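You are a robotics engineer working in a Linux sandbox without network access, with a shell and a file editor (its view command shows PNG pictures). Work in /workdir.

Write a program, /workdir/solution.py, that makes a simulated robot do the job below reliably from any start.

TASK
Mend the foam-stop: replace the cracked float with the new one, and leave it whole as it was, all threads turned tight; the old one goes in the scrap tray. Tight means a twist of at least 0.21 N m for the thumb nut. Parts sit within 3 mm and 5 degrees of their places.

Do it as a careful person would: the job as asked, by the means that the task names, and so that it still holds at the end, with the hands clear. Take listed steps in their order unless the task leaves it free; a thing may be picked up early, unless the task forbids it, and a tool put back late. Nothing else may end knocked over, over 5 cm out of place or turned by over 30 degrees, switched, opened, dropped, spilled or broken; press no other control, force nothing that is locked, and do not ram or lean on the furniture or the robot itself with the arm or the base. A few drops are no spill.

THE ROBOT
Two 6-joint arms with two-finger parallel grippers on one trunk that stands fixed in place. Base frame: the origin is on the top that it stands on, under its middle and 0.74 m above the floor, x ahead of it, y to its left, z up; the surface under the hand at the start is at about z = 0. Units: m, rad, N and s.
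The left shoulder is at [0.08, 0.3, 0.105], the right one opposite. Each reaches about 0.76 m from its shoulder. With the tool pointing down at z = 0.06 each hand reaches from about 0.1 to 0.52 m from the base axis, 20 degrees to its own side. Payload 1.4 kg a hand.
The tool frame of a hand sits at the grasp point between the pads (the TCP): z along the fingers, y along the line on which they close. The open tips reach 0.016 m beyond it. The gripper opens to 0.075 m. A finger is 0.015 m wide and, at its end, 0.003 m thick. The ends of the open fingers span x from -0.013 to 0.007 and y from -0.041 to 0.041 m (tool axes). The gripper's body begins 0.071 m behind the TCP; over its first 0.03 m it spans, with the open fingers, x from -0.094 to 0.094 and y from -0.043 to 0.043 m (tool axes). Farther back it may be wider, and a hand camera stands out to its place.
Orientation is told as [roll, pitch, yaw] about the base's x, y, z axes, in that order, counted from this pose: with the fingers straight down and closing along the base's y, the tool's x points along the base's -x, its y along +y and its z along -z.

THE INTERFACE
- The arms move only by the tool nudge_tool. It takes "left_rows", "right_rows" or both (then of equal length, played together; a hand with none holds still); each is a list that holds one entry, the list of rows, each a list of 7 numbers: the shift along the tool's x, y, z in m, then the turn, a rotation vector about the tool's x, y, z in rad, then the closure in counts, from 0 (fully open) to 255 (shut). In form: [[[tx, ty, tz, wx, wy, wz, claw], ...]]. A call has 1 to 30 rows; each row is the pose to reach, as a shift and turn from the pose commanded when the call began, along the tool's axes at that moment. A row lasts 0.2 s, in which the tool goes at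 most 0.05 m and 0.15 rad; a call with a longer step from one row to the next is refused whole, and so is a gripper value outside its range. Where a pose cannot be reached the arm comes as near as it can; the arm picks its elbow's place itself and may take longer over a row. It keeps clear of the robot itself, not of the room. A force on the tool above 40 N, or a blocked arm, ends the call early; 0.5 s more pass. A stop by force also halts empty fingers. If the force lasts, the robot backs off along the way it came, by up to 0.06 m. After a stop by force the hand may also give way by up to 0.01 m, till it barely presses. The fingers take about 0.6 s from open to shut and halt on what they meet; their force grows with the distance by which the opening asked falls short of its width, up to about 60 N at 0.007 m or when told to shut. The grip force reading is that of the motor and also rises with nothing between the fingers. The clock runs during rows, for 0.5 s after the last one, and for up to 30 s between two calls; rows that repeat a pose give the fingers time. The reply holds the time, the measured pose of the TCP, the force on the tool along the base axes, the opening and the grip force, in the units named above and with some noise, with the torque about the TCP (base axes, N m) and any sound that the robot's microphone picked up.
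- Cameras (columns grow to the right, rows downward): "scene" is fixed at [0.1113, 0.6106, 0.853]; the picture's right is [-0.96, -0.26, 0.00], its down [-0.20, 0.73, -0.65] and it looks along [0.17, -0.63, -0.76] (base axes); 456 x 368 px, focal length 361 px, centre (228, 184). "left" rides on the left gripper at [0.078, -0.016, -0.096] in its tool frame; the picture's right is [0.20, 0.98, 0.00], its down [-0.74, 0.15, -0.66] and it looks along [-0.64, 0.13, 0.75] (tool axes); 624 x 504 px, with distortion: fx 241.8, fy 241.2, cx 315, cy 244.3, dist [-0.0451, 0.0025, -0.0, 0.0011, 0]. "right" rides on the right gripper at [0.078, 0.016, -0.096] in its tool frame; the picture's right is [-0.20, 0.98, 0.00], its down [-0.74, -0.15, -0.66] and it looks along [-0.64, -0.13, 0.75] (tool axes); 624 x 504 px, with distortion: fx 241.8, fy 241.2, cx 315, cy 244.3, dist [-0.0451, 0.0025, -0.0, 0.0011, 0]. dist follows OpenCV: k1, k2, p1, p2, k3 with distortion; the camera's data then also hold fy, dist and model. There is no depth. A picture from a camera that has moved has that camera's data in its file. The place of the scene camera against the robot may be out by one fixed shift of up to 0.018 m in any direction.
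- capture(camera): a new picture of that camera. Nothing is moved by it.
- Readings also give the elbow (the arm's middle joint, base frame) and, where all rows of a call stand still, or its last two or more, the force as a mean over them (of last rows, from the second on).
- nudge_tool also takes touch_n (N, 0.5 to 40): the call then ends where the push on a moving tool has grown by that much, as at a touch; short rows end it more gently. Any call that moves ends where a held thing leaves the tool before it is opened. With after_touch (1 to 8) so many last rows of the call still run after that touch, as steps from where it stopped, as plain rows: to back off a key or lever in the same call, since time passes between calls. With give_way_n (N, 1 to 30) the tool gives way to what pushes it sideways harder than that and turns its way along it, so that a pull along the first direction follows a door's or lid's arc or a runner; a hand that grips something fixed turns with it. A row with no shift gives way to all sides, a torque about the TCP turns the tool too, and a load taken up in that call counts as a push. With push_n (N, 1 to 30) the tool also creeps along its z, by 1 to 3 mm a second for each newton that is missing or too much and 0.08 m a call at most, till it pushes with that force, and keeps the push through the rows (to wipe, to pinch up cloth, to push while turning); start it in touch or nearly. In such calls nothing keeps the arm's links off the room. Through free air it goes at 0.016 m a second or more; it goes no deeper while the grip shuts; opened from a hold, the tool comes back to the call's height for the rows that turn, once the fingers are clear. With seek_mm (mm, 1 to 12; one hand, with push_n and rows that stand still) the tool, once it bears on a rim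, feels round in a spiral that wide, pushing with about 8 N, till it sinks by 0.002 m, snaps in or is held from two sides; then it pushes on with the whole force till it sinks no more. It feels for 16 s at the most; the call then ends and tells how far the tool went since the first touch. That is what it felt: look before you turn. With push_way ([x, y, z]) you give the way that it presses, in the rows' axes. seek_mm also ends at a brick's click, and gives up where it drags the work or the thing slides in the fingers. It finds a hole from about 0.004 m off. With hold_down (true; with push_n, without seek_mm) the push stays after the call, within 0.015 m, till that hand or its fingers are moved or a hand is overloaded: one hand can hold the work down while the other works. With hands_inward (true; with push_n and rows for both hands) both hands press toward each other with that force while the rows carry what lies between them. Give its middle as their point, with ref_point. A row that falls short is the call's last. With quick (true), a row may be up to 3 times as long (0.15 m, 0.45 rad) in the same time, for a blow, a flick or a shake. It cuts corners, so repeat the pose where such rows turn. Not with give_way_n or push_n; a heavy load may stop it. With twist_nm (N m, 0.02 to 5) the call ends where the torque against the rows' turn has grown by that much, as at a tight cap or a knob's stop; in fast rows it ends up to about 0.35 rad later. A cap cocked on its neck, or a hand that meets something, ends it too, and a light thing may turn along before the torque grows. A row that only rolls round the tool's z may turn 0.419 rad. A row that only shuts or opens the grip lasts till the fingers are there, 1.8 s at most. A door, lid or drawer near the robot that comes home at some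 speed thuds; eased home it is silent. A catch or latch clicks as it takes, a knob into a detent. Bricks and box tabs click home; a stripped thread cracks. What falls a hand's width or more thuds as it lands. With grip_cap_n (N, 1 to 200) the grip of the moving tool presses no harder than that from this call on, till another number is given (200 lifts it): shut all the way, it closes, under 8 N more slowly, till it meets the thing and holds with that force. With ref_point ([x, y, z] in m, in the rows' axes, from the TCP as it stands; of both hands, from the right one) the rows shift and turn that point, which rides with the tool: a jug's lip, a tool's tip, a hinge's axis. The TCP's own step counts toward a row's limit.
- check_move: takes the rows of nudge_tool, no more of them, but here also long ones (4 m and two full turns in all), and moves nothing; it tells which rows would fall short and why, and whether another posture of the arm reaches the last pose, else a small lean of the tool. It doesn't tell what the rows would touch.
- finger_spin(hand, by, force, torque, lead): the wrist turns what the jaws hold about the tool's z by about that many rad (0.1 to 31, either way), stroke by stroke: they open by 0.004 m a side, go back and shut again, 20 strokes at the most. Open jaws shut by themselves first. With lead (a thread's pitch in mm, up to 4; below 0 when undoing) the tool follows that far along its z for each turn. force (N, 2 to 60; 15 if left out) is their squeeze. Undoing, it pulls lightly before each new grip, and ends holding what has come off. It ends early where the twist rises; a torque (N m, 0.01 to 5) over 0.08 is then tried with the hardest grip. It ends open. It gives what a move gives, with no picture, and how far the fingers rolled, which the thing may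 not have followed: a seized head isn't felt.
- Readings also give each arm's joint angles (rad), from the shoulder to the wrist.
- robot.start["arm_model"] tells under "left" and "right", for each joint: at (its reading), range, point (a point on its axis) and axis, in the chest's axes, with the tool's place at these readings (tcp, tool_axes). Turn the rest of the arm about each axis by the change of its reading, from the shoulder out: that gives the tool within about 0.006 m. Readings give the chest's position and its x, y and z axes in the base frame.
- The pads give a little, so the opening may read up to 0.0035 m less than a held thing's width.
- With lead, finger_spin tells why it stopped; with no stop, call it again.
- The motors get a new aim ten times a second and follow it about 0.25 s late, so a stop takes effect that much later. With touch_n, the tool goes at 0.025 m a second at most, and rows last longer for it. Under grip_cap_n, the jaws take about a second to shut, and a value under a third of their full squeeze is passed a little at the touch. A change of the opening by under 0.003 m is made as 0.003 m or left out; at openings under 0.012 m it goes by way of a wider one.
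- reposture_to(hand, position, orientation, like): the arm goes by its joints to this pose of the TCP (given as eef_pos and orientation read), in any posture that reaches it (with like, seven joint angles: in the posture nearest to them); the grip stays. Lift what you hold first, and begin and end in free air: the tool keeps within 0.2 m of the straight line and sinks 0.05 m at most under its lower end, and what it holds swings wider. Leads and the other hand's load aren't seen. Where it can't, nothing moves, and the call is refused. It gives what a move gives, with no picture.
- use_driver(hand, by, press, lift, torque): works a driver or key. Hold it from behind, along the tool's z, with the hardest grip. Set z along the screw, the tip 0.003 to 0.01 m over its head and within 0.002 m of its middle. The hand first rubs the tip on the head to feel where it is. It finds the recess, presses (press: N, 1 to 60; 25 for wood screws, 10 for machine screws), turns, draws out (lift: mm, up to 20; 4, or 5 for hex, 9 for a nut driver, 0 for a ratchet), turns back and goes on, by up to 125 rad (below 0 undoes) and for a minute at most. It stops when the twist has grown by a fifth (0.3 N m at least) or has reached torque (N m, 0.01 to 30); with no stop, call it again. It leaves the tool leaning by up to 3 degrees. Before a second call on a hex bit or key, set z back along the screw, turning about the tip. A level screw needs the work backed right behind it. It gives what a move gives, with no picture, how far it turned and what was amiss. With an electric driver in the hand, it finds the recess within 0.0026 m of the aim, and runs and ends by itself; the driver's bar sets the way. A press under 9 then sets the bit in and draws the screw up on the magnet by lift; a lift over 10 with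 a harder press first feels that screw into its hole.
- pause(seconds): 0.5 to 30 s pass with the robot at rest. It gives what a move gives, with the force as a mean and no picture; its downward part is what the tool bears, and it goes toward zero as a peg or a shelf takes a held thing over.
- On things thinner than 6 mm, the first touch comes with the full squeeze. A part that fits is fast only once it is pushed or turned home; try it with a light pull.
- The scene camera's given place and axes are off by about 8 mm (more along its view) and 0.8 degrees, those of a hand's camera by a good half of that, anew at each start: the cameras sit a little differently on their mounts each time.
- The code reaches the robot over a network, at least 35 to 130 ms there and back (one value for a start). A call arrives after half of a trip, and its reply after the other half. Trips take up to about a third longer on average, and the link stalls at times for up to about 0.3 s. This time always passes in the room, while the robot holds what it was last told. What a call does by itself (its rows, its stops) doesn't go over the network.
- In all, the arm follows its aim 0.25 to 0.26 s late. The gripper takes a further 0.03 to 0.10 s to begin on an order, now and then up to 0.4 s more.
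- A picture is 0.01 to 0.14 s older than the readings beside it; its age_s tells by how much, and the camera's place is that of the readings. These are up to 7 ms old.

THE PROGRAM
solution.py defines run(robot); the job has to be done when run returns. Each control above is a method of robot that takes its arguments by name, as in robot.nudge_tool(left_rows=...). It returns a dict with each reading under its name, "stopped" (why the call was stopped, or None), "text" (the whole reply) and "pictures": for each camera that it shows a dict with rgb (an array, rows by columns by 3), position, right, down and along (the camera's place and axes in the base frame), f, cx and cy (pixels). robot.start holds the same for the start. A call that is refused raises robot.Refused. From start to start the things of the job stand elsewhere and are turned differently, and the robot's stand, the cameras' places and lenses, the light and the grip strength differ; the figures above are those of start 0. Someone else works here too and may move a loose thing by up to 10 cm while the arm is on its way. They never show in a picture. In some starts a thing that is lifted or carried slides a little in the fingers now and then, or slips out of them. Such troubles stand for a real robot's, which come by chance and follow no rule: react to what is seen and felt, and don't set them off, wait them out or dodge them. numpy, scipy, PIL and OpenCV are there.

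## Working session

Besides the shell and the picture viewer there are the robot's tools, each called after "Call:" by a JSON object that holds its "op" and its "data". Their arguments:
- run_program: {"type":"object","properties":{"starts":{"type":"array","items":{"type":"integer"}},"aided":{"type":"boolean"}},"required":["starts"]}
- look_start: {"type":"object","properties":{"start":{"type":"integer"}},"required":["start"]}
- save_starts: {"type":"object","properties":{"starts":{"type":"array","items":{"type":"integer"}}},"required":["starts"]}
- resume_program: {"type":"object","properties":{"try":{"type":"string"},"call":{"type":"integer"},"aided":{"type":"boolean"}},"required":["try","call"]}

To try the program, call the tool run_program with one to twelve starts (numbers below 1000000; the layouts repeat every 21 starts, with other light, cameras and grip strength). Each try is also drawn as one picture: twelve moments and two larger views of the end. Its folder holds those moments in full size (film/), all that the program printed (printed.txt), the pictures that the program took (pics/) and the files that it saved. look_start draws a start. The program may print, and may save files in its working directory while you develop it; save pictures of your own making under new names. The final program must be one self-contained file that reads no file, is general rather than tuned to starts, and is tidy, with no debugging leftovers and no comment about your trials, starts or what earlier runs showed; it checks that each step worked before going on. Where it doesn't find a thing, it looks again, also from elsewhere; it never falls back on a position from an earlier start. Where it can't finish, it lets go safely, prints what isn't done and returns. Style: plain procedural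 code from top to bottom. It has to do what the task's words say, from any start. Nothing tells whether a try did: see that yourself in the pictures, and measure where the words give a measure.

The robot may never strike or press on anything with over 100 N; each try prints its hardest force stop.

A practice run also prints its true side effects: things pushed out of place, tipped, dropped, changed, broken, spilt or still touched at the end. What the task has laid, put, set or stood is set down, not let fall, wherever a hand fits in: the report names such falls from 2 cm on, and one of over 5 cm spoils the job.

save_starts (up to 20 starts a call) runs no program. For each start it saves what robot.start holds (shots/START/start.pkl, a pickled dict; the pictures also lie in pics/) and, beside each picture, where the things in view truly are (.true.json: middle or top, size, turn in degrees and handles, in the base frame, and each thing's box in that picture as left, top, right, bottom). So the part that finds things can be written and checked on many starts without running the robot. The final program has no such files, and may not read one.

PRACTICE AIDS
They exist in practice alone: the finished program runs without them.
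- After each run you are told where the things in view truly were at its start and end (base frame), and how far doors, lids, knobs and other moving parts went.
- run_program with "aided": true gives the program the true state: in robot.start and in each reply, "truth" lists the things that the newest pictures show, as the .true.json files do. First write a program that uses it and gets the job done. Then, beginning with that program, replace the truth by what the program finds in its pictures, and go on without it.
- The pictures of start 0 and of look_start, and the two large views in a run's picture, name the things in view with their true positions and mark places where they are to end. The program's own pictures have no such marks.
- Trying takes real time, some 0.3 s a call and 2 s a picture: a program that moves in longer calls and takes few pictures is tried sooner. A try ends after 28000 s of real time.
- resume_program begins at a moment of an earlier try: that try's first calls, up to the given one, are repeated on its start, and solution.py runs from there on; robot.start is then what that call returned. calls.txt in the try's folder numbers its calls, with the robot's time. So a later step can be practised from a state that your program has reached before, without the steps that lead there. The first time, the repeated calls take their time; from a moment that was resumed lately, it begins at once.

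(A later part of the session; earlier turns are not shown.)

View /tmp/thumb_nut.png

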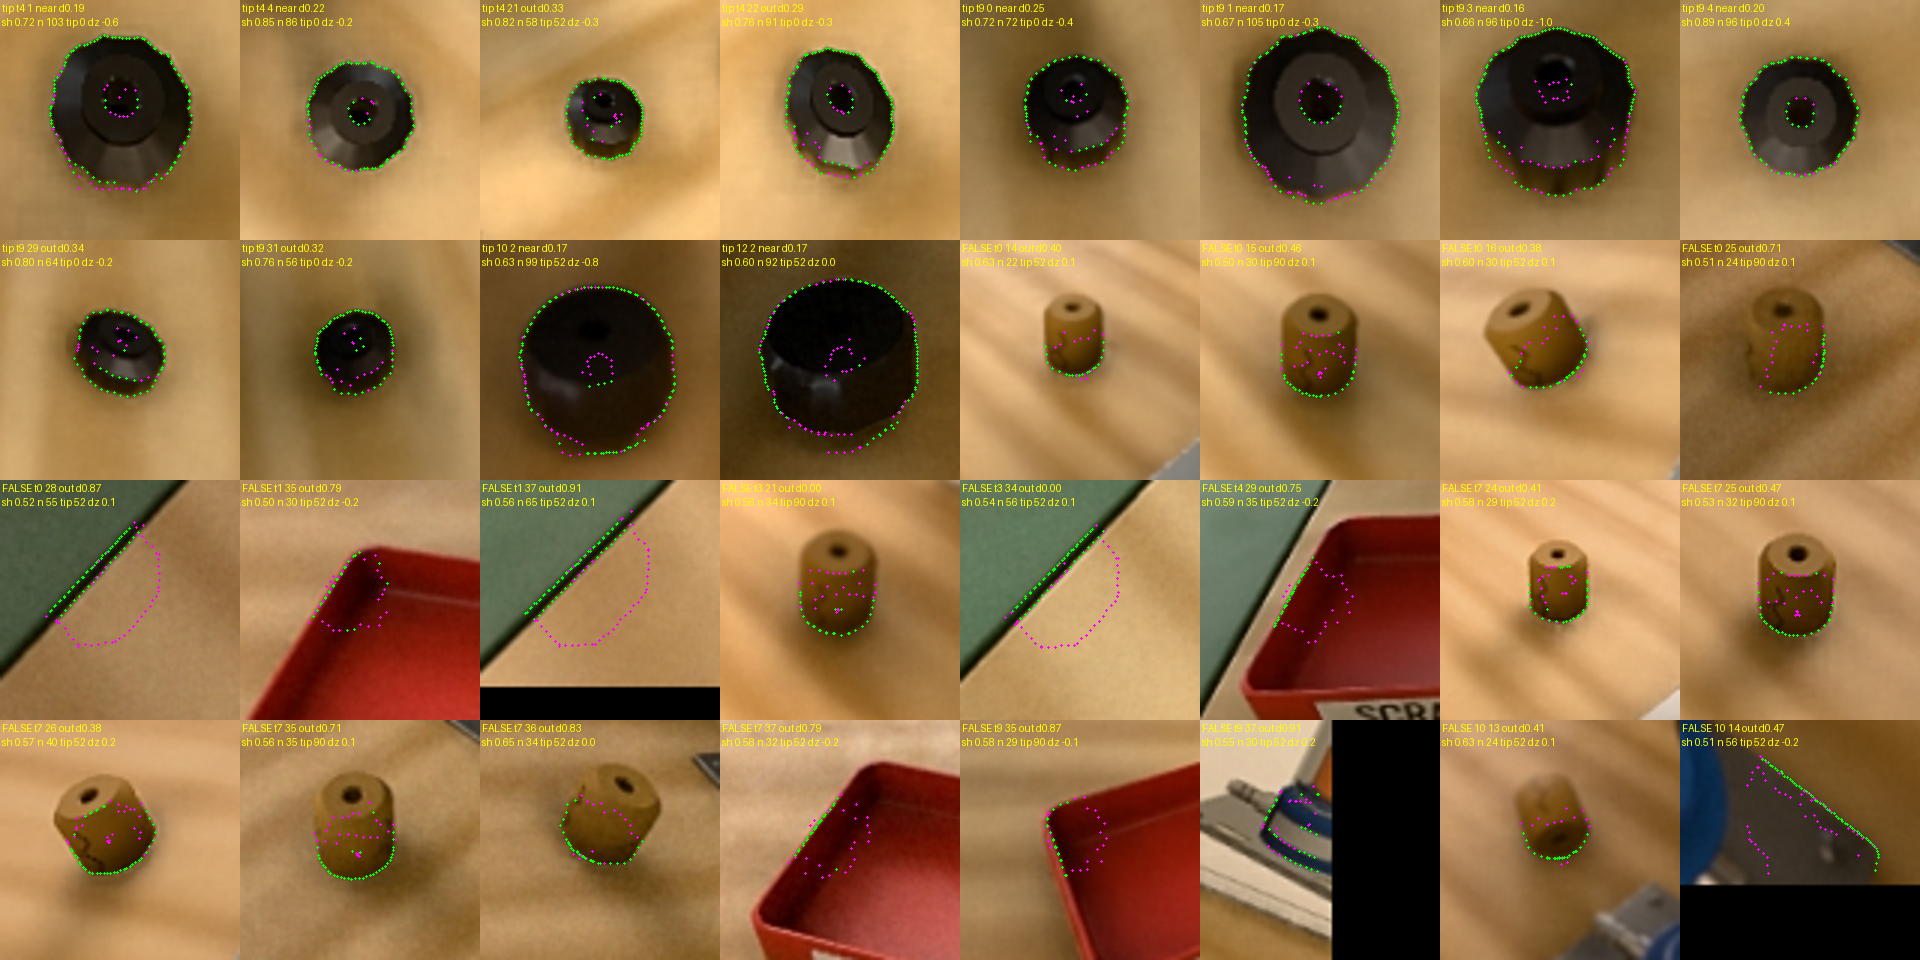

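View /tmp/chamber.png

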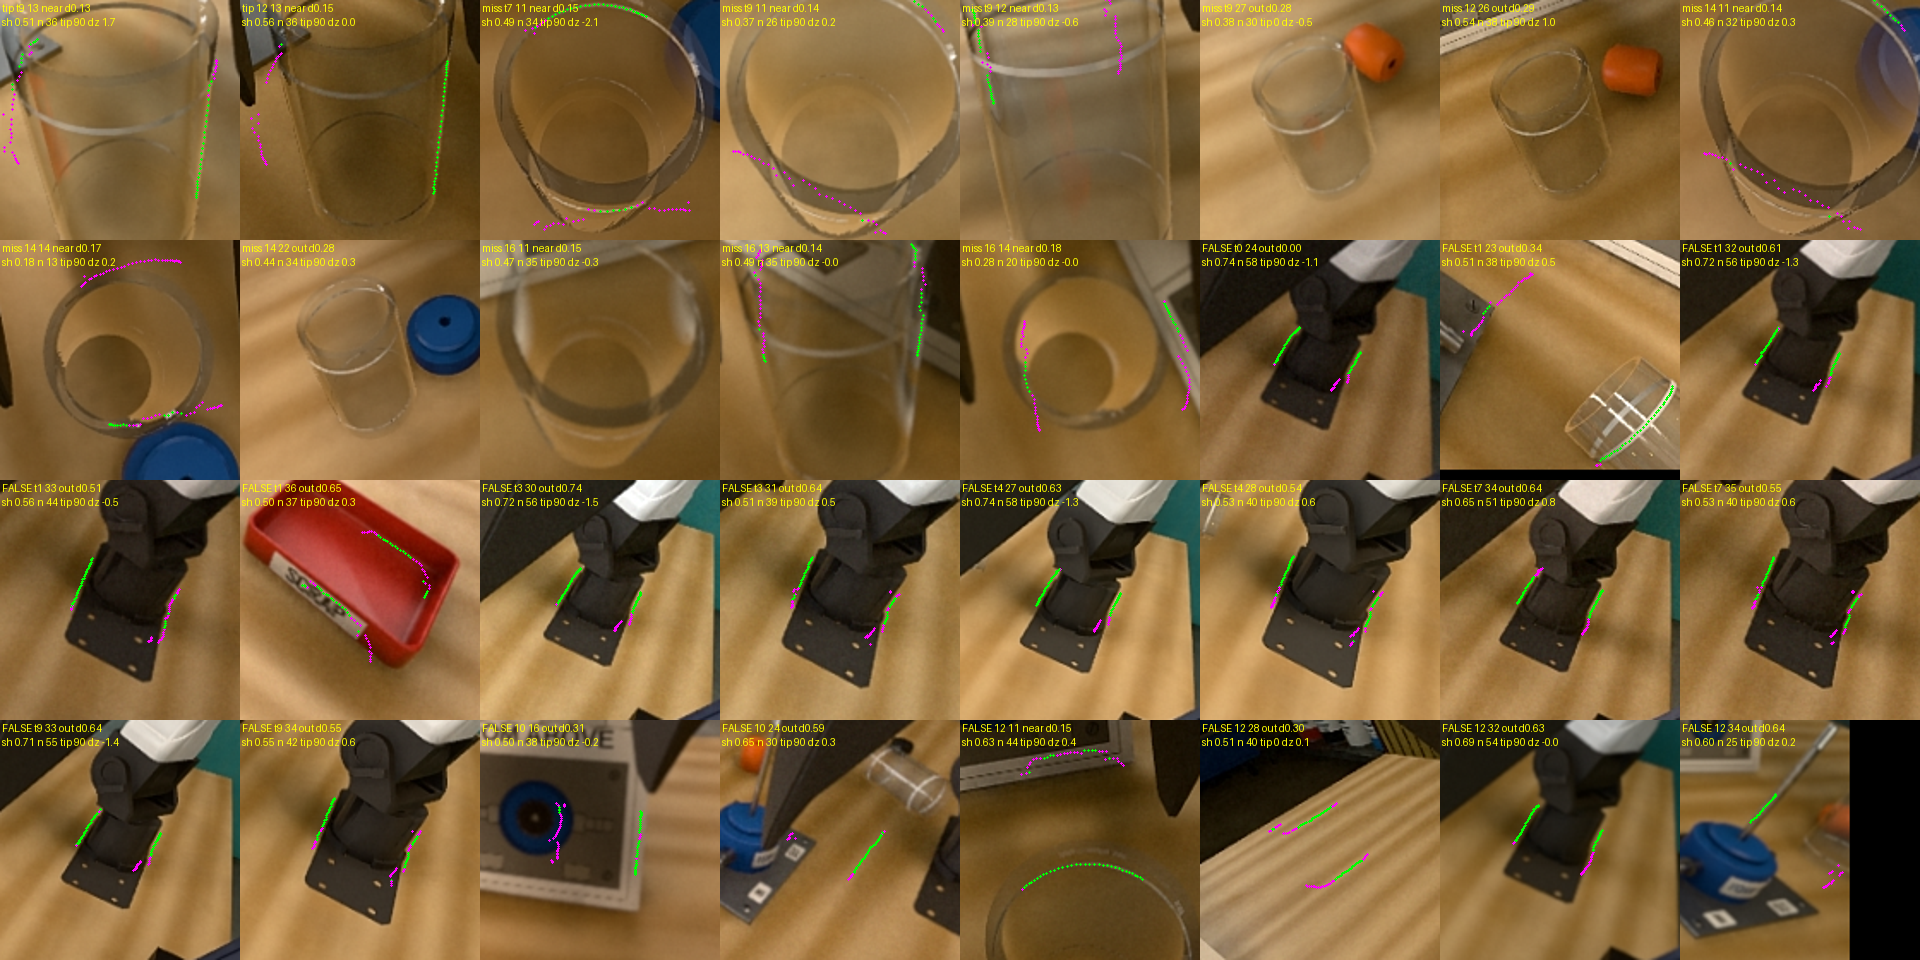

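```bash
cd /workdir/dev; ls; wc -l p*.py dbg.py build.py; cat build.py; cat dbg.py; cat p1_geom.py
```

```text
build.py
crop.py
dbg.py
ds.py
e1.py
e2.py
e3.py
e4.py
e5.py
e6.py
e7.py
e8.py
e9.py
fitm.py
g1.py
g2.py
g3.py
g4.py
g5.py
g6.py
g7.py
h1.py
h2.py
h3.py
k1.py
k2.py
k3.py
k4.py
kin.py
m1.py
m2.py
m3.py
mont.py
off.pkl
old
p1_geom.py
p2_vis.py
p3_arm.py
p4_parts.py
p5_job.py
sfm.py
t1.py
t2.py
vm.py
  108 p1_geom.py
  209 p2_vis.py
  286 p3_arm.py
  199 p4_parts.py
  498 p5_job.py
   55 dbg.py
    6 build.py
 1361 total
import sys
out=open('/workdir/dev/p1_geom.py').read()
for f in ['p2_vis.py','p3_arm.py']+sys.argv[1:]:
    s=open('/workdir/dev/'+f).read(); out+=s.split('# ---- cut\n')[-1]
out+='\n\n'+open('/workdir/dev/dbg.py').read()
open('/workdir/solution.py','w').write(out); compile(out,'solution.py','exec')
import pickle
np.set_printoptions(precision=2, suppress=True, linewidth=200)
DBG = {"n": 0}


def log(*a):
    with open("log.txt", "a") as f:
        print(*a, file=f)


def dbg(view, fits, name):
    DBG["n"] += 1
    fits = fits if isinstance(fits, list) else [fits]
    im = cv2.resize(view["pic"]["rgb"], None, fx=2, fy=2, interpolation=cv2.INTER_CUBIC)
    for r in fits:
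        if "dbg" in r:
            for u, g in zip(*r["dbg"][:2]):
                cv2.circle(im, tuple(int(round(v)) for v in u * 2 + 0.5), 1, (0, 255, 0) if g else (255, 0, 255), -1)
    cv2.imwrite("d%03d_%s.jpg" % (DBG["n"], name.replace(" ", "_")), im[..., ::-1])
    log("  fit", DBG["n"], name, [(round(float(r["share"]), 2), r["count"]) for r in fits if r])


def truth(job, *names):
    for t in job.reply.get("truth", []):
        if t["name"] in names and "centre" in t:
            log("     TRUE", t["name"], t["centre"], "yaw", t["yaw"], "tilt", t["tilt"])


def state(job, hand, note=""):
    T = tool(job, hand)
    r = job.reply
    log("t=%.0f" % r["t"], note, hand, T[:3, 3] * 1000, "tilt %.1f" % (np.arccos(-T[2, 2]) / DEG), "y_z %.1f" % (T[2, 1] / DEG), "open", r[hand + "_opening"],
        "grip", r[hand + "_grasp_force"], "F", r[hand + "_force"], "M", r[hand + "_moment"], r["stopped"])


def extra(job):
    std = ("t:", "left_", "right_", "chest", "left joints", "right joints")
    log("     TEXT", [l for l in job.reply["text"].split("\n") if not l.startswith(std)])


def keep(job, name):
    pickle.dump({k: v for k, v in vars(job).items() if k not in ("robot", "reply", "views")}, open(name + ".pkl", "wb"))
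    log("KEPT", name, "t", job.reply["t"])


def restore(robot, path):
    job = SimpleNamespace(**pickle.load(open(path, "rb")))
    job.robot, job.views = robot, []
    job.reply = robot.pause(seconds=0.5)
    return job


def tr(job, part):
    truth(job, {"cover": "chamber cover", "chamber": "clear chamber", "old float": "cracked float"}.get(part.name, part.name))
FITS = []
from itertools import permutations
from types import SimpleNamespace

import cv2
import numpy as np

JOINTS = [0, 1, 3, 4, 5, 6]
DOWN = np.diag([-1.0, 1.0, -1.0])
UP = np.array([0.0, 0.0, 1.0])
DEG = np.pi / 180


def rot(w):
    return cv2.Rodrigues(np.asarray(w, float).reshape(3, 1))[0]


def rotvec(R):
    v = np.array([R[2, 1] - R[1, 2], R[0, 2] - R[2, 0], R[1, 0] - R[0, 1]]) / 2
    s, c = np.linalg.norm(v), (np.trace(R) - 1) / 2
    if s < 1e-6:
        return v if c > 0 else cv2.Rodrigues(np.ascontiguousarray(R))[0].ravel()
    return v / s * np.arctan2(s, c)


def frame(p=(0, 0, 0), R=None):
    T = np.eye(4)
    T[:3, 3] = p
    if R is not None:
        T[:3, :3] = R
    return T


def inv(T):
    return frame(-T[:3, :3].T @ T[:3, 3], T[:3, :3].T)


def step(d):
    return frame(d[:3], rot(d[3:]))


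def gap(A, B):
    """Shift and turn from pose A to pose B, along A's axes."""
    D = inv(A) @ B
    return np.r_[D[:3, 3], rotvec(D[:3, :3])]


def place(T, X):
    return np.asarray(X) @ T[:3, :3].T + T[:3, 3]


def unit(v):
    return v / np.linalg.norm(v)


def aim(p, heading, tilt, roll=0.0):
    """Tool pose at p with the fingers leaning from straight down by tilt toward heading."""
    return frame(p, rot([0, 0, heading]) @ rot([0, -tilt, 0]) @ DOWN @ rot([0, 0, roll]))


def chain(model, chest, q):
    """Tool pose, joint points and joint axes for six joint angles."""
    T, points, axes = frame(chest), [], []
    for j, angle in zip(JOINTS, q):
        a, p = unit(np.array(model["axis"][j])), np.array(model["point"][j])
        points.append(place(T, p))
        axes.append(T[:3, :3] @ a)
        R = rot(a * (angle - model["at"][j]))
        T = T @ frame(p - R @ p, R)
    u, _, vt = np.linalg.svd(np.array(model["tool_axes"]).T)
    return T @ frame(model["tcp"], u @ vt), np.array(points), np.array(axes)


def read_pose(reply, hand):
    roll, pitch, yaw = reply[hand + "_orientation"]
    return frame(reply[hand + "_eef_pos"], rot([0, 0, yaw]) @ rot([0, pitch, 0]) @ rot([roll, 0, 0]) @ DOWN)


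def camera_pose(pic):
    u, _, vt = np.linalg.svd(np.array([pic["right"], pic["down"], pic["along"]]).T)
    return frame(pic["position"], u @ vt)


def to_pixels(pic, P):
    """Pixels of points given in the camera's frame."""
    z = np.maximum(P[..., 2], 1e-3)
    x, y = P[..., 0] / z, P[..., 1] / z
    k1, k2, p1, p2, k3 = pic.get("dist", np.zeros(5))
    r2 = np.minimum(x * x + y * y, 4.0)
    k = 1 + r2 * (k1 + r2 * (k2 + r2 * k3))
    u = x * k + 2 * p1 * x * y + p2 * (r2 + 2 * x * x)
    v = y * k + p1 * (r2 + 2 * y * y) + 2 * p2 * x * y
    return np.stack([pic["f"] * u + pic["cx"], pic.get("fy", pic["f"]) * v + pic["cy"]], -1)


def to_rays(pic, uv):
    K = np.array([[pic["f"], 0, pic["cx"]], [0, pic.get("fy", pic["f"]), pic["cy"]], [0, 0, 1.0]])
    xy = cv2.undistortPoints(np.array(uv, float).reshape(-1, 1, 2), K, np.array(pic.get("dist", np.zeros(5)), float))
    return np.c_[xy[:, 0], np.ones(len(xy))]


def lathe(*profile, n=48):
    """Corner points of a solid of revolution; the profile is (radius, height) in mm."""
    a = np.arange(n) * 2 * np.pi / n
    return np.concatenate([np.c_[r * np.cos(a), r * np.sin(a), np.full(n, z)] for r, z in profile]) / 1000


def box(x, y, z):
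    return np.array([[a, b, c] for a in x for b in y for c in z]) / 1000
```

```bash
cd /workdir/dev; cat p2_vis.py
```

```text
from p1_geom import *
# ---- cut


def make_view(pic):
    """A picture with its colour maps; each map is high on one kind of surface."""
    rgb = pic["rgb"].astype(np.float32)
    soft = cv2.GaussianBlur(rgb, (0, 0), 0.8)
    r, g, b = soft[..., 0], soft[..., 1], soft[..., 2]
    cool = (b - r) / (b + r + 12)
    red = (r - g) / (r + g + 12)
    light = np.log(soft.max(2) + 12)
    warm = np.log((r + 8) / (g + 8))
    yellow = np.log((g + 8) / (b + 8)) - 2 * warm
    wood = (warm > 0.15) & (warm < 0.5) & (np.abs(yellow) < 0.4) & (r > 65)
    if wood.any():
        warm, yellow = warm - np.median(warm[wood]), yellow - np.median(yellow[wood])
    maps = {
        "blue": np.clip((cool - 0.02) / 0.3, 0, 1),
        "steel": np.clip((cool + 0.5) / 0.4, 0, 1) * np.clip((0.3 - cool) / 0.1, 0, 1),
        "red": np.clip((red - 0.22) / 0.16, 0, 1),
        "ochre": np.clip(yellow / 0.55, 0, 1) * (warm > -0.05) * (warm < 0.3) * (r > 40),
        "dark": np.clip((5.0 - light) / 1.0, 0, 1),
        "wood": ((warm > -0.11) & (np.abs(yellow) < 0.5) & (r > 65) | (red > 0.3) & (r > 65)).astype(np.float32),
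        "bore": -1.5 * light,
        "rim": light,
        "white": 2.5 * np.log(cv2.GaussianBlur(rgb[..., 2], (0, 0), 1.0) + 20),
    }
    return {"pic": pic, "rgb": cv2.GaussianBlur(rgb, (0, 0), 0.6), "maps": maps}


def sample(image, uv):
    uv = uv.astype(np.float32)
    return cv2.remap(image, uv[..., 0], uv[..., 1], cv2.INTER_LINEAR, borderMode=cv2.BORDER_REPLICATE)


def outline(pic, T, X, spacing=2.5):
    """Points of a convex solid along its outline in the picture, their pixels and outward normals."""
    P = place(T, X)
    if P[:, 2].min() < 0.01:
        return np.zeros((0, 3)), np.zeros((0, 2)), np.zeros((0, 2))
    xy = P[:, :2] / P[:, 2:] * pic["f"]
    a = cv2.convexHull(xy.astype(np.float32), returnPoints=False).ravel()
    b = np.roll(a, -1)
    length = np.linalg.norm(xy[b] - xy[a], axis=1) + 1e-9
    ends = np.cumsum(length)
    s = np.arange(0.5, ends[-1], max(spacing, ends[-1] / 400))
    k = np.searchsorted(ends, s)
    share = 1 - (ends[k] - s) / length[k]
    za, zb = P[a[k], 2], P[b[k], 2]
    share = share * za / (share * za + (1 - share) * zb)
    along = X[b[k]] - X[a[k]]
    points = X[a[k]] + along * share[:, None]
    uv = to_pixels(pic, place(T, points))
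    t = to_pixels(pic, place(T, points + along * 0.01)) - uv
    normals = np.c_[t[:, 1], -t[:, 0]] / (np.linalg.norm(t, axis=1)[:, None] + 1e-12)
    return points, uv, normals


def near_half(pic, T, X):
    """Points on the near side of a ring, their pixels and normals."""
    eye = inv(T)[:2, 3] - X[:, :2]
    near = (X[:, :2] * eye).sum(1) > 0.25 * np.linalg.norm(X[:, :2], axis=1) * np.linalg.norm(eye, axis=1)
    uv = to_pixels(pic, place(T, X))
    t = np.roll(uv, -1, 0) - np.roll(uv, 1, 0)
    normals = np.c_[t[:, 1], -t[:, 0]] / (np.linalg.norm(t, axis=1)[:, None] + 1e-12)
    return X[near], uv[near], normals[near]


def paint(pic, T, X, mask, grow=0):
    """Marks the pixels that a convex solid covers."""
    P = place(T, X)
    P[:, 2] = np.maximum(P[:, 2], 0.011)
    uv = outline(pic, np.eye(4), P, 4)[1]
    if len(uv) > 2:
        poly = np.round(np.clip(uv, -3000, 3000) * 8).astype(np.int32)
        cv2.fillPoly(mask, [poly], 1, shift=3)
        if grow:
            cv2.polylines(mask, [poly], True, 1, 2 * grow + 1, shift=3)
    return mask


def visible_edges(view, T, shapes):
    """Outline points of the shapes; each solid is hidden by the later ones and by the view's cover.
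    A bore or rim is a circle on an end face, and white is a painted ring."""
    pic = view["pic"]
    h, w = pic["rgb"].shape[:2]
    hidden = view.get("hidden", np.zeros((h, w), np.uint8)).copy()
    found = []
    for X, colour in shapes[::-1]:
        if colour in ("bore", "rim") and (inv(T)[2, 3] - X[0, 2]) * np.sign(X[0, 2] - 0.001) < 0.02:
            continue
        if colour:
            points, uv, normals = (near_half if colour == "white" else outline)(pic, T, X)
            ok = (uv[:, 0] > 4) & (uv[:, 0] < w - 5) & (uv[:, 1] > 4) & (uv[:, 1] < h - 5)
            ok[ok] = hidden[np.round(uv[ok, 1]).astype(int), np.round(uv[ok, 0]).astype(int)] == 0
            if ok.any():
                found.append((colour, points[ok], uv[ok], normals[ok]))
        if colour not in ("white", "bore", "rim"):
            paint(pic, T, X, hidden, 2)
    return found


def contrast(view, colour, uv, n):
    """How much the picture looks like that edge, or like a white line, at these pixels."""
    m = view["maps"][colour]
    inner, outer = sample(m, uv - 3 * n), sample(m, uv + 3 * n)
    if colour == "white":
        return np.clip(sample(m, uv) - np.maximum(inner, outer), -0.1, 0.6)
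    return 0 * inner if colour == "rim" else np.clip(inner - outer, -1, 1)


def best_shift(view, T, shapes, reach):
    """The shift in pixels at which the outlines lie best on edges of their colours, and its score."""
    grid = np.arange(-reach, reach + 1, 2.0)
    shifts = np.stack(np.meshgrid(grid, grid), -1).reshape(-1, 1, 2)
    score = np.zeros(len(shifts))
    for colour, _, uv, n in visible_edges(view, T, shapes):
        score += contrast(view, colour, shifts + uv, n).mean(1) * np.sqrt(len(uv))
    return shifts[np.argmax(score), 0], score.max()


def find_edges(view, colour, uv, normals, reach):
    """For each point, the distance along its normal to the edge of that colour, and how clear it is."""
    s = np.arange(-reach - 3, reach + 3.01, 0.5)
    line = uv[:, None] + s[None, :, None] * normals[:, None]
    rgb, m = sample(view["rgb"], line), sample(view["maps"][colour], line)
    if colour == "white":
        before, here, after = m[:, 5:-7], m[:, 6:-6], m[:, 7:-5]
        strength = np.clip(here - np.maximum(m[:, :-12], m[:, 12:]), 0, 1)
    else:
        slope = np.linalg.norm(rgb[:, 2:] - rgb[:, :-2], axis=2)
        before, here, after = slope[:, 4:-6], slope[:, 5:-5], slope[:, 6:-4]
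        change = np.abs(m[:, 4:-8] - m[:, 8:-4]) if colour == "rim" else m[:, 2:-10] - m[:, 10:-2]
        strength = np.clip(change, 0, 1) * here / (here + (2 if colour == "bore" else 6))
    s = s[6:-6]
    score = ((here >= before) & (here > after)) * strength * np.exp(-0.7 * (s / reach) ** 2)
    i, k = np.arange(len(uv)), np.argmax(score, 1)
    a, b, c = before[i, k], here[i, k], after[i, k]
    return s[k] + 0.25 * np.clip((a - c) / (a - 2 * b + c - 1e-6), -1, 1), np.clip(score[i, k] / 0.3 - 0.2, 0, 1)


def fit_pose(view, shapes, guess, spread, search=0, start=None):
    """Fits the outlines of shapes to the picture. Poses are in the camera's frame, and spread is the
    doubt about the guess along its own axes (six deviations or a covariance)."""
    pic = view["pic"]
    spread = np.asarray(spread, float)
    prior = np.diag(spread ** -2.0) if spread.ndim == 1 else np.linalg.inv(spread)
    T = guess.copy() if start is None else start.copy()
    shift = best_shift(view, T, shapes, search)[0] if search else None
    result = {"T": T, "info": np.zeros((6, 6)), "pull": np.zeros(6), "share": 0.0, "count": 0}
    for reach in ([0] if search else []) + [7, 5, 4, 3, 2.5, 2.5]:
        edges = visible_edges(view, T, shapes)
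        if sum(len(e[1]) for e in edges) < 12:
            return result
        X, uv, n = (np.concatenate([e[k] for e in edges]) for k in (1, 2, 3))
        if reach:
            offset, clear = np.concatenate([find_edges(view, e[0], e[2], e[3], reach) for e in edges], 1)
        else:
            offset, clear = n @ shift, np.full(len(n), 0.2)
        J = np.stack([((to_pixels(pic, place(T @ step(d), X)) - uv) * n).sum(1) for d in np.eye(6) * 1e-5], 1) / 1e-5
        d, home = np.zeros(6), gap(T, guess)
        for _ in range(5):
            miss = offset - J @ d
            w = clear / (1 + (miss / (0.15 * reach ** 1.5 if reach else 20)) ** 2) ** 1.5
            info = J.T @ (J * w[:, None])
            d = np.linalg.solve(info + prior, J.T @ (w * offset) + prior @ home)
        T = T @ step(d)
    miss = offset - J @ d
    good = (np.abs(miss) < 1.0) & (clear > 0.2)
    result.update(T=T, info=info, pull=J.T @ (w * miss), share=good.mean(), count=int(good.sum()))
    result["dbg"] = (uv + n * offset[:, None], good, miss, X)
    return result


def blobs(view, colour, least, level=0.55):
    """Outlines and areas of the patches of one colour, the largest first."""
    mask = ((view["maps"][colour] > level) & (view["hidden"] == 0)).astype(np.uint8)
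    mask = cv2.morphologyEx(mask, cv2.MORPH_OPEN, np.ones((3, 3), np.uint8))
    hulls = [cv2.convexHull(c) for c in cv2.findContours(mask, cv2.RETR_EXTERNAL, cv2.CHAIN_APPROX_SIMPLE)[0]]
    found = [(h[:, 0].astype(float), cv2.contourArea(h)) for h in hulls]
    return sorted((b for b in found if b[1] >= least), key=lambda b: -b[1])


def middle(hull):
    m = cv2.moments(hull.astype(np.float32))
    return np.array([m["m10"], m["m01"]]) / m["m00"]


def at_height(view, uv, z):
    """Where the rays through these pixels reach height z; rays that never do end far away."""
    eye, rays = view["camera"][:3, 3], to_rays(view["pic"], uv) @ view["camera"][:3, :3].T
    return eye + rays * ((eye[2] - z) / np.maximum(-rays[:, 2], 1e-3))[:, None]


def pixels_of(view, P):
    return to_pixels(view["pic"], place(inv(view["camera"]), P))


def seen_area(view, T, X):
    uv = outline(view["pic"], inv(view["camera"]) @ T, X, 4)[1]
    return cv2.contourArea(uv.astype(np.float32)) if len(uv) > 2 else 0.0


def in_sight(view, uv):
    h, w = view["hidden"].shape
    inside = (uv[..., 0] > 2) & (uv[..., 0] < w - 3) & (uv[..., 1] > 2) & (uv[..., 1] < h - 3)
    u, v = np.clip(uv[..., 0], 0, w - 1).astype(int), np.clip(uv[..., 1], 0, h - 1).astype(int)
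    return inside & (view["hidden"][v, u] == 0)
```

```bash
cd /workdir/dev; cat p3_arm.py
```

```text
from p2_vis import *
# ---- cut

# Shapes of the foam-stop, with the origin on its axis at the table top.
PLATE = box([-50, 50], [-70, 70], [3.2, 3.3])
BARBS = box([-6, 6], [-62, 62], [16, 30])
BODY = lathe((31, 3.3), (31, 40.5), (29, 42))
TUBE = lathe((26.5, 42), (26.5, 132))
LID = lathe((28, 132), (28, 146), (25.8, 148))
KNOB = lathe((16, 156), (16, 168))
WHOLE = [(PLATE, "steel"), (BARBS, None), (BODY, "blue"), (TUBE, None), (LID, "blue"), (KNOB, None)]
BARE = [(PLATE, "steel"), (BARBS, None), (BODY, "blue")]

# What is unknown of an arm: joint zeros, camera shift and turn, sag of three joints, place of its foot.
ARM_DOUBT = np.r_[np.array([0.55, 0.55, 0.65, 2, 2, 2]) * DEG, [0.0035] * 3, [0.4 * DEG] * 3,
                  np.array([0.06, 0.1, 0.2]) * DEG, [0.0025] * 3]
USUAL_SAG = np.array([0.05, 0.08, 0.15]) * DEG
PLAY = np.array([0.13, 0.04, 0.04, 0.04, 0.04, 0.04]) * DEG
SLOT = {"right": slice(3, 21), "left": slice(21, 39)}


class GiveUp(Exception):
    pass


def new_job(robot):
    """All that the program knows. fix holds the errors of the foam-stop's place and of both arms."""
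    doubt = np.r_[0.03, 0.03, 0.1, ARM_DOUBT, ARM_DOUBT]
    job = SimpleNamespace(robot=robot, reply=robot.start, model=robot.start["arm_model"],
                          chest=np.array(robot.start["chest position"]), lever={}, claw={"left": 0, "right": 0},
                          fix=0 * doubt, doubt=doubt, cov=np.diag(doubt ** 2), sightings=[], views=[],
                          unit=np.eye(4), held={"left": None, "right": None}, parts=new_parts())
    for hand in SLOT:
        T, points, axes = chain(job.model[hand], job.chest, joints(job, hand))
        job.lever[hand] = np.cross(axes, T[:3, 3] - points).T
    return job


def joints(job, hand):
    return np.array(job.reply[hand + "_joint angles"])[JOINTS]


def posture(job, hand, q):
    """Joint points, joint axes, the rough load on each joint and how the joints moved the tool at the start."""
    T, points, axes = chain(job.model[hand], job.chest, q)
    weights = [(1, (points[1] + points[2]) / 2, 14), (2, (points[2] + points[3]) / 2, 10), (3, points[4], 4),
               (4, points[5], 3), (5, 0.7 * points[5] + 0.3 * T[:3, 3], 7)]
    load = [sum(np.cross(c - points[j], -w * UP) @ axes[j] for k, c, w in weights if k >= j) for j in (1, 2, 3)]
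    return points, axes, np.array(load), job.lever[hand]


def bend(stance, turns):
    T = np.eye(4)
    for p, a, turn in zip(stance[0], stance[1], turns):
        R = rot(a * turn)
        T = T @ frame(p - R @ p, R)
    return T


def correction(stance, fix):
    """Takes a pose as read to the true one."""
    turns = fix[:6].copy()
    turns[1:4] += (USUAL_SAG + fix[12:15]) * stance[2]
    return frame(fix[15:18] - stance[3] @ fix[:6]) @ bend(stance, turns)


def tool(job, hand):
    return correction(posture(job, hand, joints(job, hand)), job.fix[SLOT[hand]]) @ read_pose(job.reply, hand)


def mount(shot, fix):
    return frame(fix[6:9]) @ shot["mount"] @ frame(R=rot(fix[9:12]))


def unit_pose(job, fix=None):
    fix = job.fix if fix is None else fix
    return frame([fix[0], fix[1], 0]) @ job.unit @ frame(R=rot([0, 0, fix[2]]))


def camera(job, shot, fix=None):
    own = (job.fix if fix is None else fix)[SLOT[shot["hand"]]]
    return correction(shot["stance"], own) @ shot["read"] @ mount(shot, own)


def predict(job, shot, what, fix):
    """Where the foam-stop or the hand's own tool should lie in the camera's frame."""
    if what == "tool":
        return inv(mount(shot, fix[SLOT[shot["hand"]]]))
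    return inv(camera(job, shot, fix)) @ unit_pose(job, fix)


def slope(job, shot, what):
    T, J = predict(job, shot, what, job.fix), np.zeros((6, len(job.fix)))
    own = np.arange(len(job.fix))[SLOT[shot["hand"]]]
    for k in own[6:12] if what == "tool" else np.r_[0, 1, 2, own]:
        fix = job.fix.copy()
        fix[k] += 1e-5
        J[:, k] = gap(T, predict(job, shot, what, fix)) / 1e-5
    return T, J


def play_cov(job, shot, what):
    """Scatter from picture to picture that no calibration removes."""
    cov = np.diag([1.5e-4] * 3 + [0.001] * 3) ** 2
    if what == "tool":
        return cov
    U = unit_pose(job)
    J = np.array([gap(U, bend(shot["stance"], d) @ U) for d in np.eye(6) * 1e-4]).T / 1e-4
    return cov + J @ np.diag(PLAY ** 2) @ J.T


def calibrate(job):
    """Fits both arms' errors and the foam-stop's place to all sightings so far."""
    for _ in range(2):
        H = np.diag(job.doubt ** -2.0)
        b = -job.fix / job.doubt ** 2
        for shot, what, seen, weight in job.sightings:
            T, J = slope(job, shot, what)
            miss = gap(T, seen)
            weight = weight / (1 + miss @ weight @ miss / 40) if shot.get("known") else weight
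            H += J.T @ weight @ J
            b += J.T @ weight @ miss
        job.fix = job.fix + np.linalg.solve(H, b)
    for sighting in job.sightings:
        sighting[0]["known"] = True
    job.cov = np.linalg.inv(H)


def finger_shapes(opening):
    o = opening * 500
    tips = [np.r_[box([-8.5, 5.4], [s * (o + 0.7), s * (o + 2.9)], [15.9]),
                  box([-13.5, 6.5], [s * (o - 0.6), s * (o + 7.7)], [-8])] for s in (1, -1)]
    roots = [np.r_[box([-13.5, 6.5], [s * (o - 0.6), s * (o + 7.7)], [-8]),
                   box([-24, 18], [s * (o - 1), s * (o + 32)], [-70])] for s in (1, -1)]
    return tips, roots + [box([-30, 25], [-60, 60], [-110, -70])]


def look(job, hand):
    pic = job.robot.capture(camera=hand)["pictures"][hand]
    read = read_pose(job.reply, hand)
    view = make_view(pic)
    view["shot"] = {"hand": hand, "read": read, "mount": inv(read) @ camera_pose(pic),
                    "stance": posture(job, hand, joints(job, hand))}
    view["opening"] = job.reply[hand + "_opening"]
    job.views = job.views[-9:] + [view]
    return refresh(job, view)


def refresh(job, view):
    """Puts the present calibration into a view: the camera's true pose and the pixels that the hand hides."""
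    view["camera"] = camera(job, view["shot"])
    view["tool"] = predict(job, view["shot"], "tool", job.fix)
    view["hidden"] = np.zeros(view["rgb"].shape[:2], np.uint8)
    for X in sum(finger_shapes(view["opening"]), []):
        paint(view["pic"], view["tool"], X, view["hidden"], 2)
    return view


def sight(job, view, what, shapes, least=80, start=None):
    """Fits the foam-stop or the fingertips in a view and, where the fit is good, calibrates with it."""
    shot = view["shot"]
    T, J = slope(job, shot, what)
    noise = play_cov(job, shot, what)
    cov = J @ job.cov @ J.T + noise
    pixels = 2 * view["pic"]["f"] * np.sqrt(np.trace(cov[:3, :3])) / np.linalg.norm(T[:3, 3])
    search = 0 if pixels < 6 or start is not None else 2 * int(min(pixels, 12 if what == "tool" else 40) / 2)
    fit = fit_pose(view, shapes, T, 2 * cov, search, start)
    dbg(view, fit, what)
    if fit["count"] < least or fit["share"] < 0.55:
        return None
    own = np.linalg.inv(fit["info"] + np.eye(6) * 100)
    job.sightings.append((shot, what, fit["T"] @ step(own @ fit["pull"]), np.linalg.inv(3 * own + noise)))
    calibrate(job)
    refresh(job, view)
    return fit


def sight_fingers(job, view):
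    tips, roots = finger_shapes(view["opening"])
    hidden = np.zeros_like(view["hidden"])
    for X in tips:
        paint(view["pic"], view["tool"], np.r_[X[4:], X[4:] + [0, 0, 0.002], X[4:] * [1, 1, 5]], hidden, 3)
    fit = sight(job, dict(view, hidden=hidden), "tool", [(X, "dark") for X in tips], least=30)
    refresh(job, view)
    return fit


def solve_joints(job, hand, T, q=None):
    """Joint angles that come nearest to a pose as read, and how far they stay from it."""
    model = job.model[hand]
    low, high = np.array(model["range"])[JOINTS].T
    q = joints(job, hand) if q is None else q
    for _ in range(30):
        now, points, axes = chain(model, job.chest, q)
        miss = np.r_[T[:3, 3] - now[:3, 3], 0.2 * rotvec(T[:3, :3] @ now[:3, :3].T)]
        if np.linalg.norm(miss) < 2e-5:
            break
        J = np.r_[np.cross(axes, now[:3, 3] - points).T, 0.2 * axes.T]
        d = J.T @ np.linalg.solve(J @ J.T + 1e-5 * np.eye(6), miss)
        q = np.clip(q + d * min(1, 0.4 / np.abs(d).max()), low + 0.004, high - 0.004)
    return q, np.linalg.norm(miss)


def as_read(job, hand, T, q=None):
    """The reading at which the tool truly has pose T, its joint angles and its shortfall."""
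    read = T
    for _ in range(3):
        q, short = solve_joints(job, hand, read, q)
        read = inv(correction(posture(job, hand, q), job.fix[SLOT[hand]])) @ T
    return read, q, short


def reachable(job, hand, T):
    return as_read(job, hand, T)[2] < 3e-4


def send(job, hand, rows, **options):
    job.reply = job.robot.nudge_tool(**{hand + "_rows": [rows]}, **options)
    job.claw[hand] = rows[-1][6]
    return job.reply["stopped"]


def swung(job, hand, angle):
    """A turn about the upright through the arm's foot."""
    foot, R = foot_of(job, hand), rot([0, 0, angle])
    return frame(foot - R @ foot, R)


def move(job, hand, goal, pace=0.03, claw=None, **options):
    """Goes to a true pose, swinging round the arm's foot; pace is the length of a row. Returns why it stopped."""
    claw = job.claw[hand] if claw is None else claw
    while True:
        here, read, q = tool(job, hand), read_pose(job.reply, hand), joints(job, hand)
        swing = heading_to(job, hand, goal[:3, 3]) - heading_to(job, hand, here[:3, 3])
        d, whole = gap(here, swung(job, hand, -swing) @ goal), gap(here, goal)
        length = max(np.linalg.norm(whole[:3]), abs(swing) * np.linalg.norm((here[:3, 3] - foot_of(job, hand))[:2]))
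        n = int(np.ceil(max(1, length / pace, (np.linalg.norm(d[3:]) + abs(swing)) / 0.12)))
        rows = []
        for k in range(1, min(n, 28) + 1):
            T, q, _ = as_read(job, hand, swung(job, hand, swing * k / n) @ here @ step(d * k / n), q)
            rows.append([*map(float, gap(read, T)), claw])
        stopped = send(job, hand, rows, **options)
        if stopped or n <= 28:
            return stopped


def settle(job, hand, goal, within=0.0007, tries=4, **options):
    """Goes to a pose and trims what the joints' friction leaves over."""
    for _ in range(tries):
        stopped = move(job, hand, goal, **options)
        d = gap(tool(job, hand), goal)
        if stopped or (np.linalg.norm(d[:3]) < within and np.linalg.norm(d[3:]) < within * 12):
            return stopped
    return None


def set_claw(job, hand, claw, **options):
    send(job, hand, [[0, 0, 0, 0, 0, 0, claw]], **options)
    return job.reply[hand + "_opening"]


def open_to(job, hand, opening):
    """Opens the fingers and waits till they are there."""
    for _ in range(4):
        if set_claw(job, hand, claw_for(opening)) > min(opening, 0.075) - 0.004:
            return
    raise GiveUp("the %s hand doesn't open" % hand)


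def claw_for(opening):
    return int(np.clip(round(255 * (1 - opening / 0.075)), 0, 255))


def foot_of(job, hand):
    return (np.array(job.model[hand]["point"][0]) + job.chest) * [1, 1, 0]


def heading_to(job, hand, p):
    foot = foot_of(job, hand)
    return np.arctan2(p[1] - foot[1], p[0] - foot[0])


def facing(job, hand, p, tilt, back=0.0, side=0.0, turn=0.0, roll=0.0):
    """Tool pose near p that leans away from the arm's foot; back and side are as seen from there."""
    h = heading_to(job, hand, p)
    return aim(np.asarray(p) + rot([0, 0, h]) @ [-back, side, 0], h + turn, tilt, roll)
```

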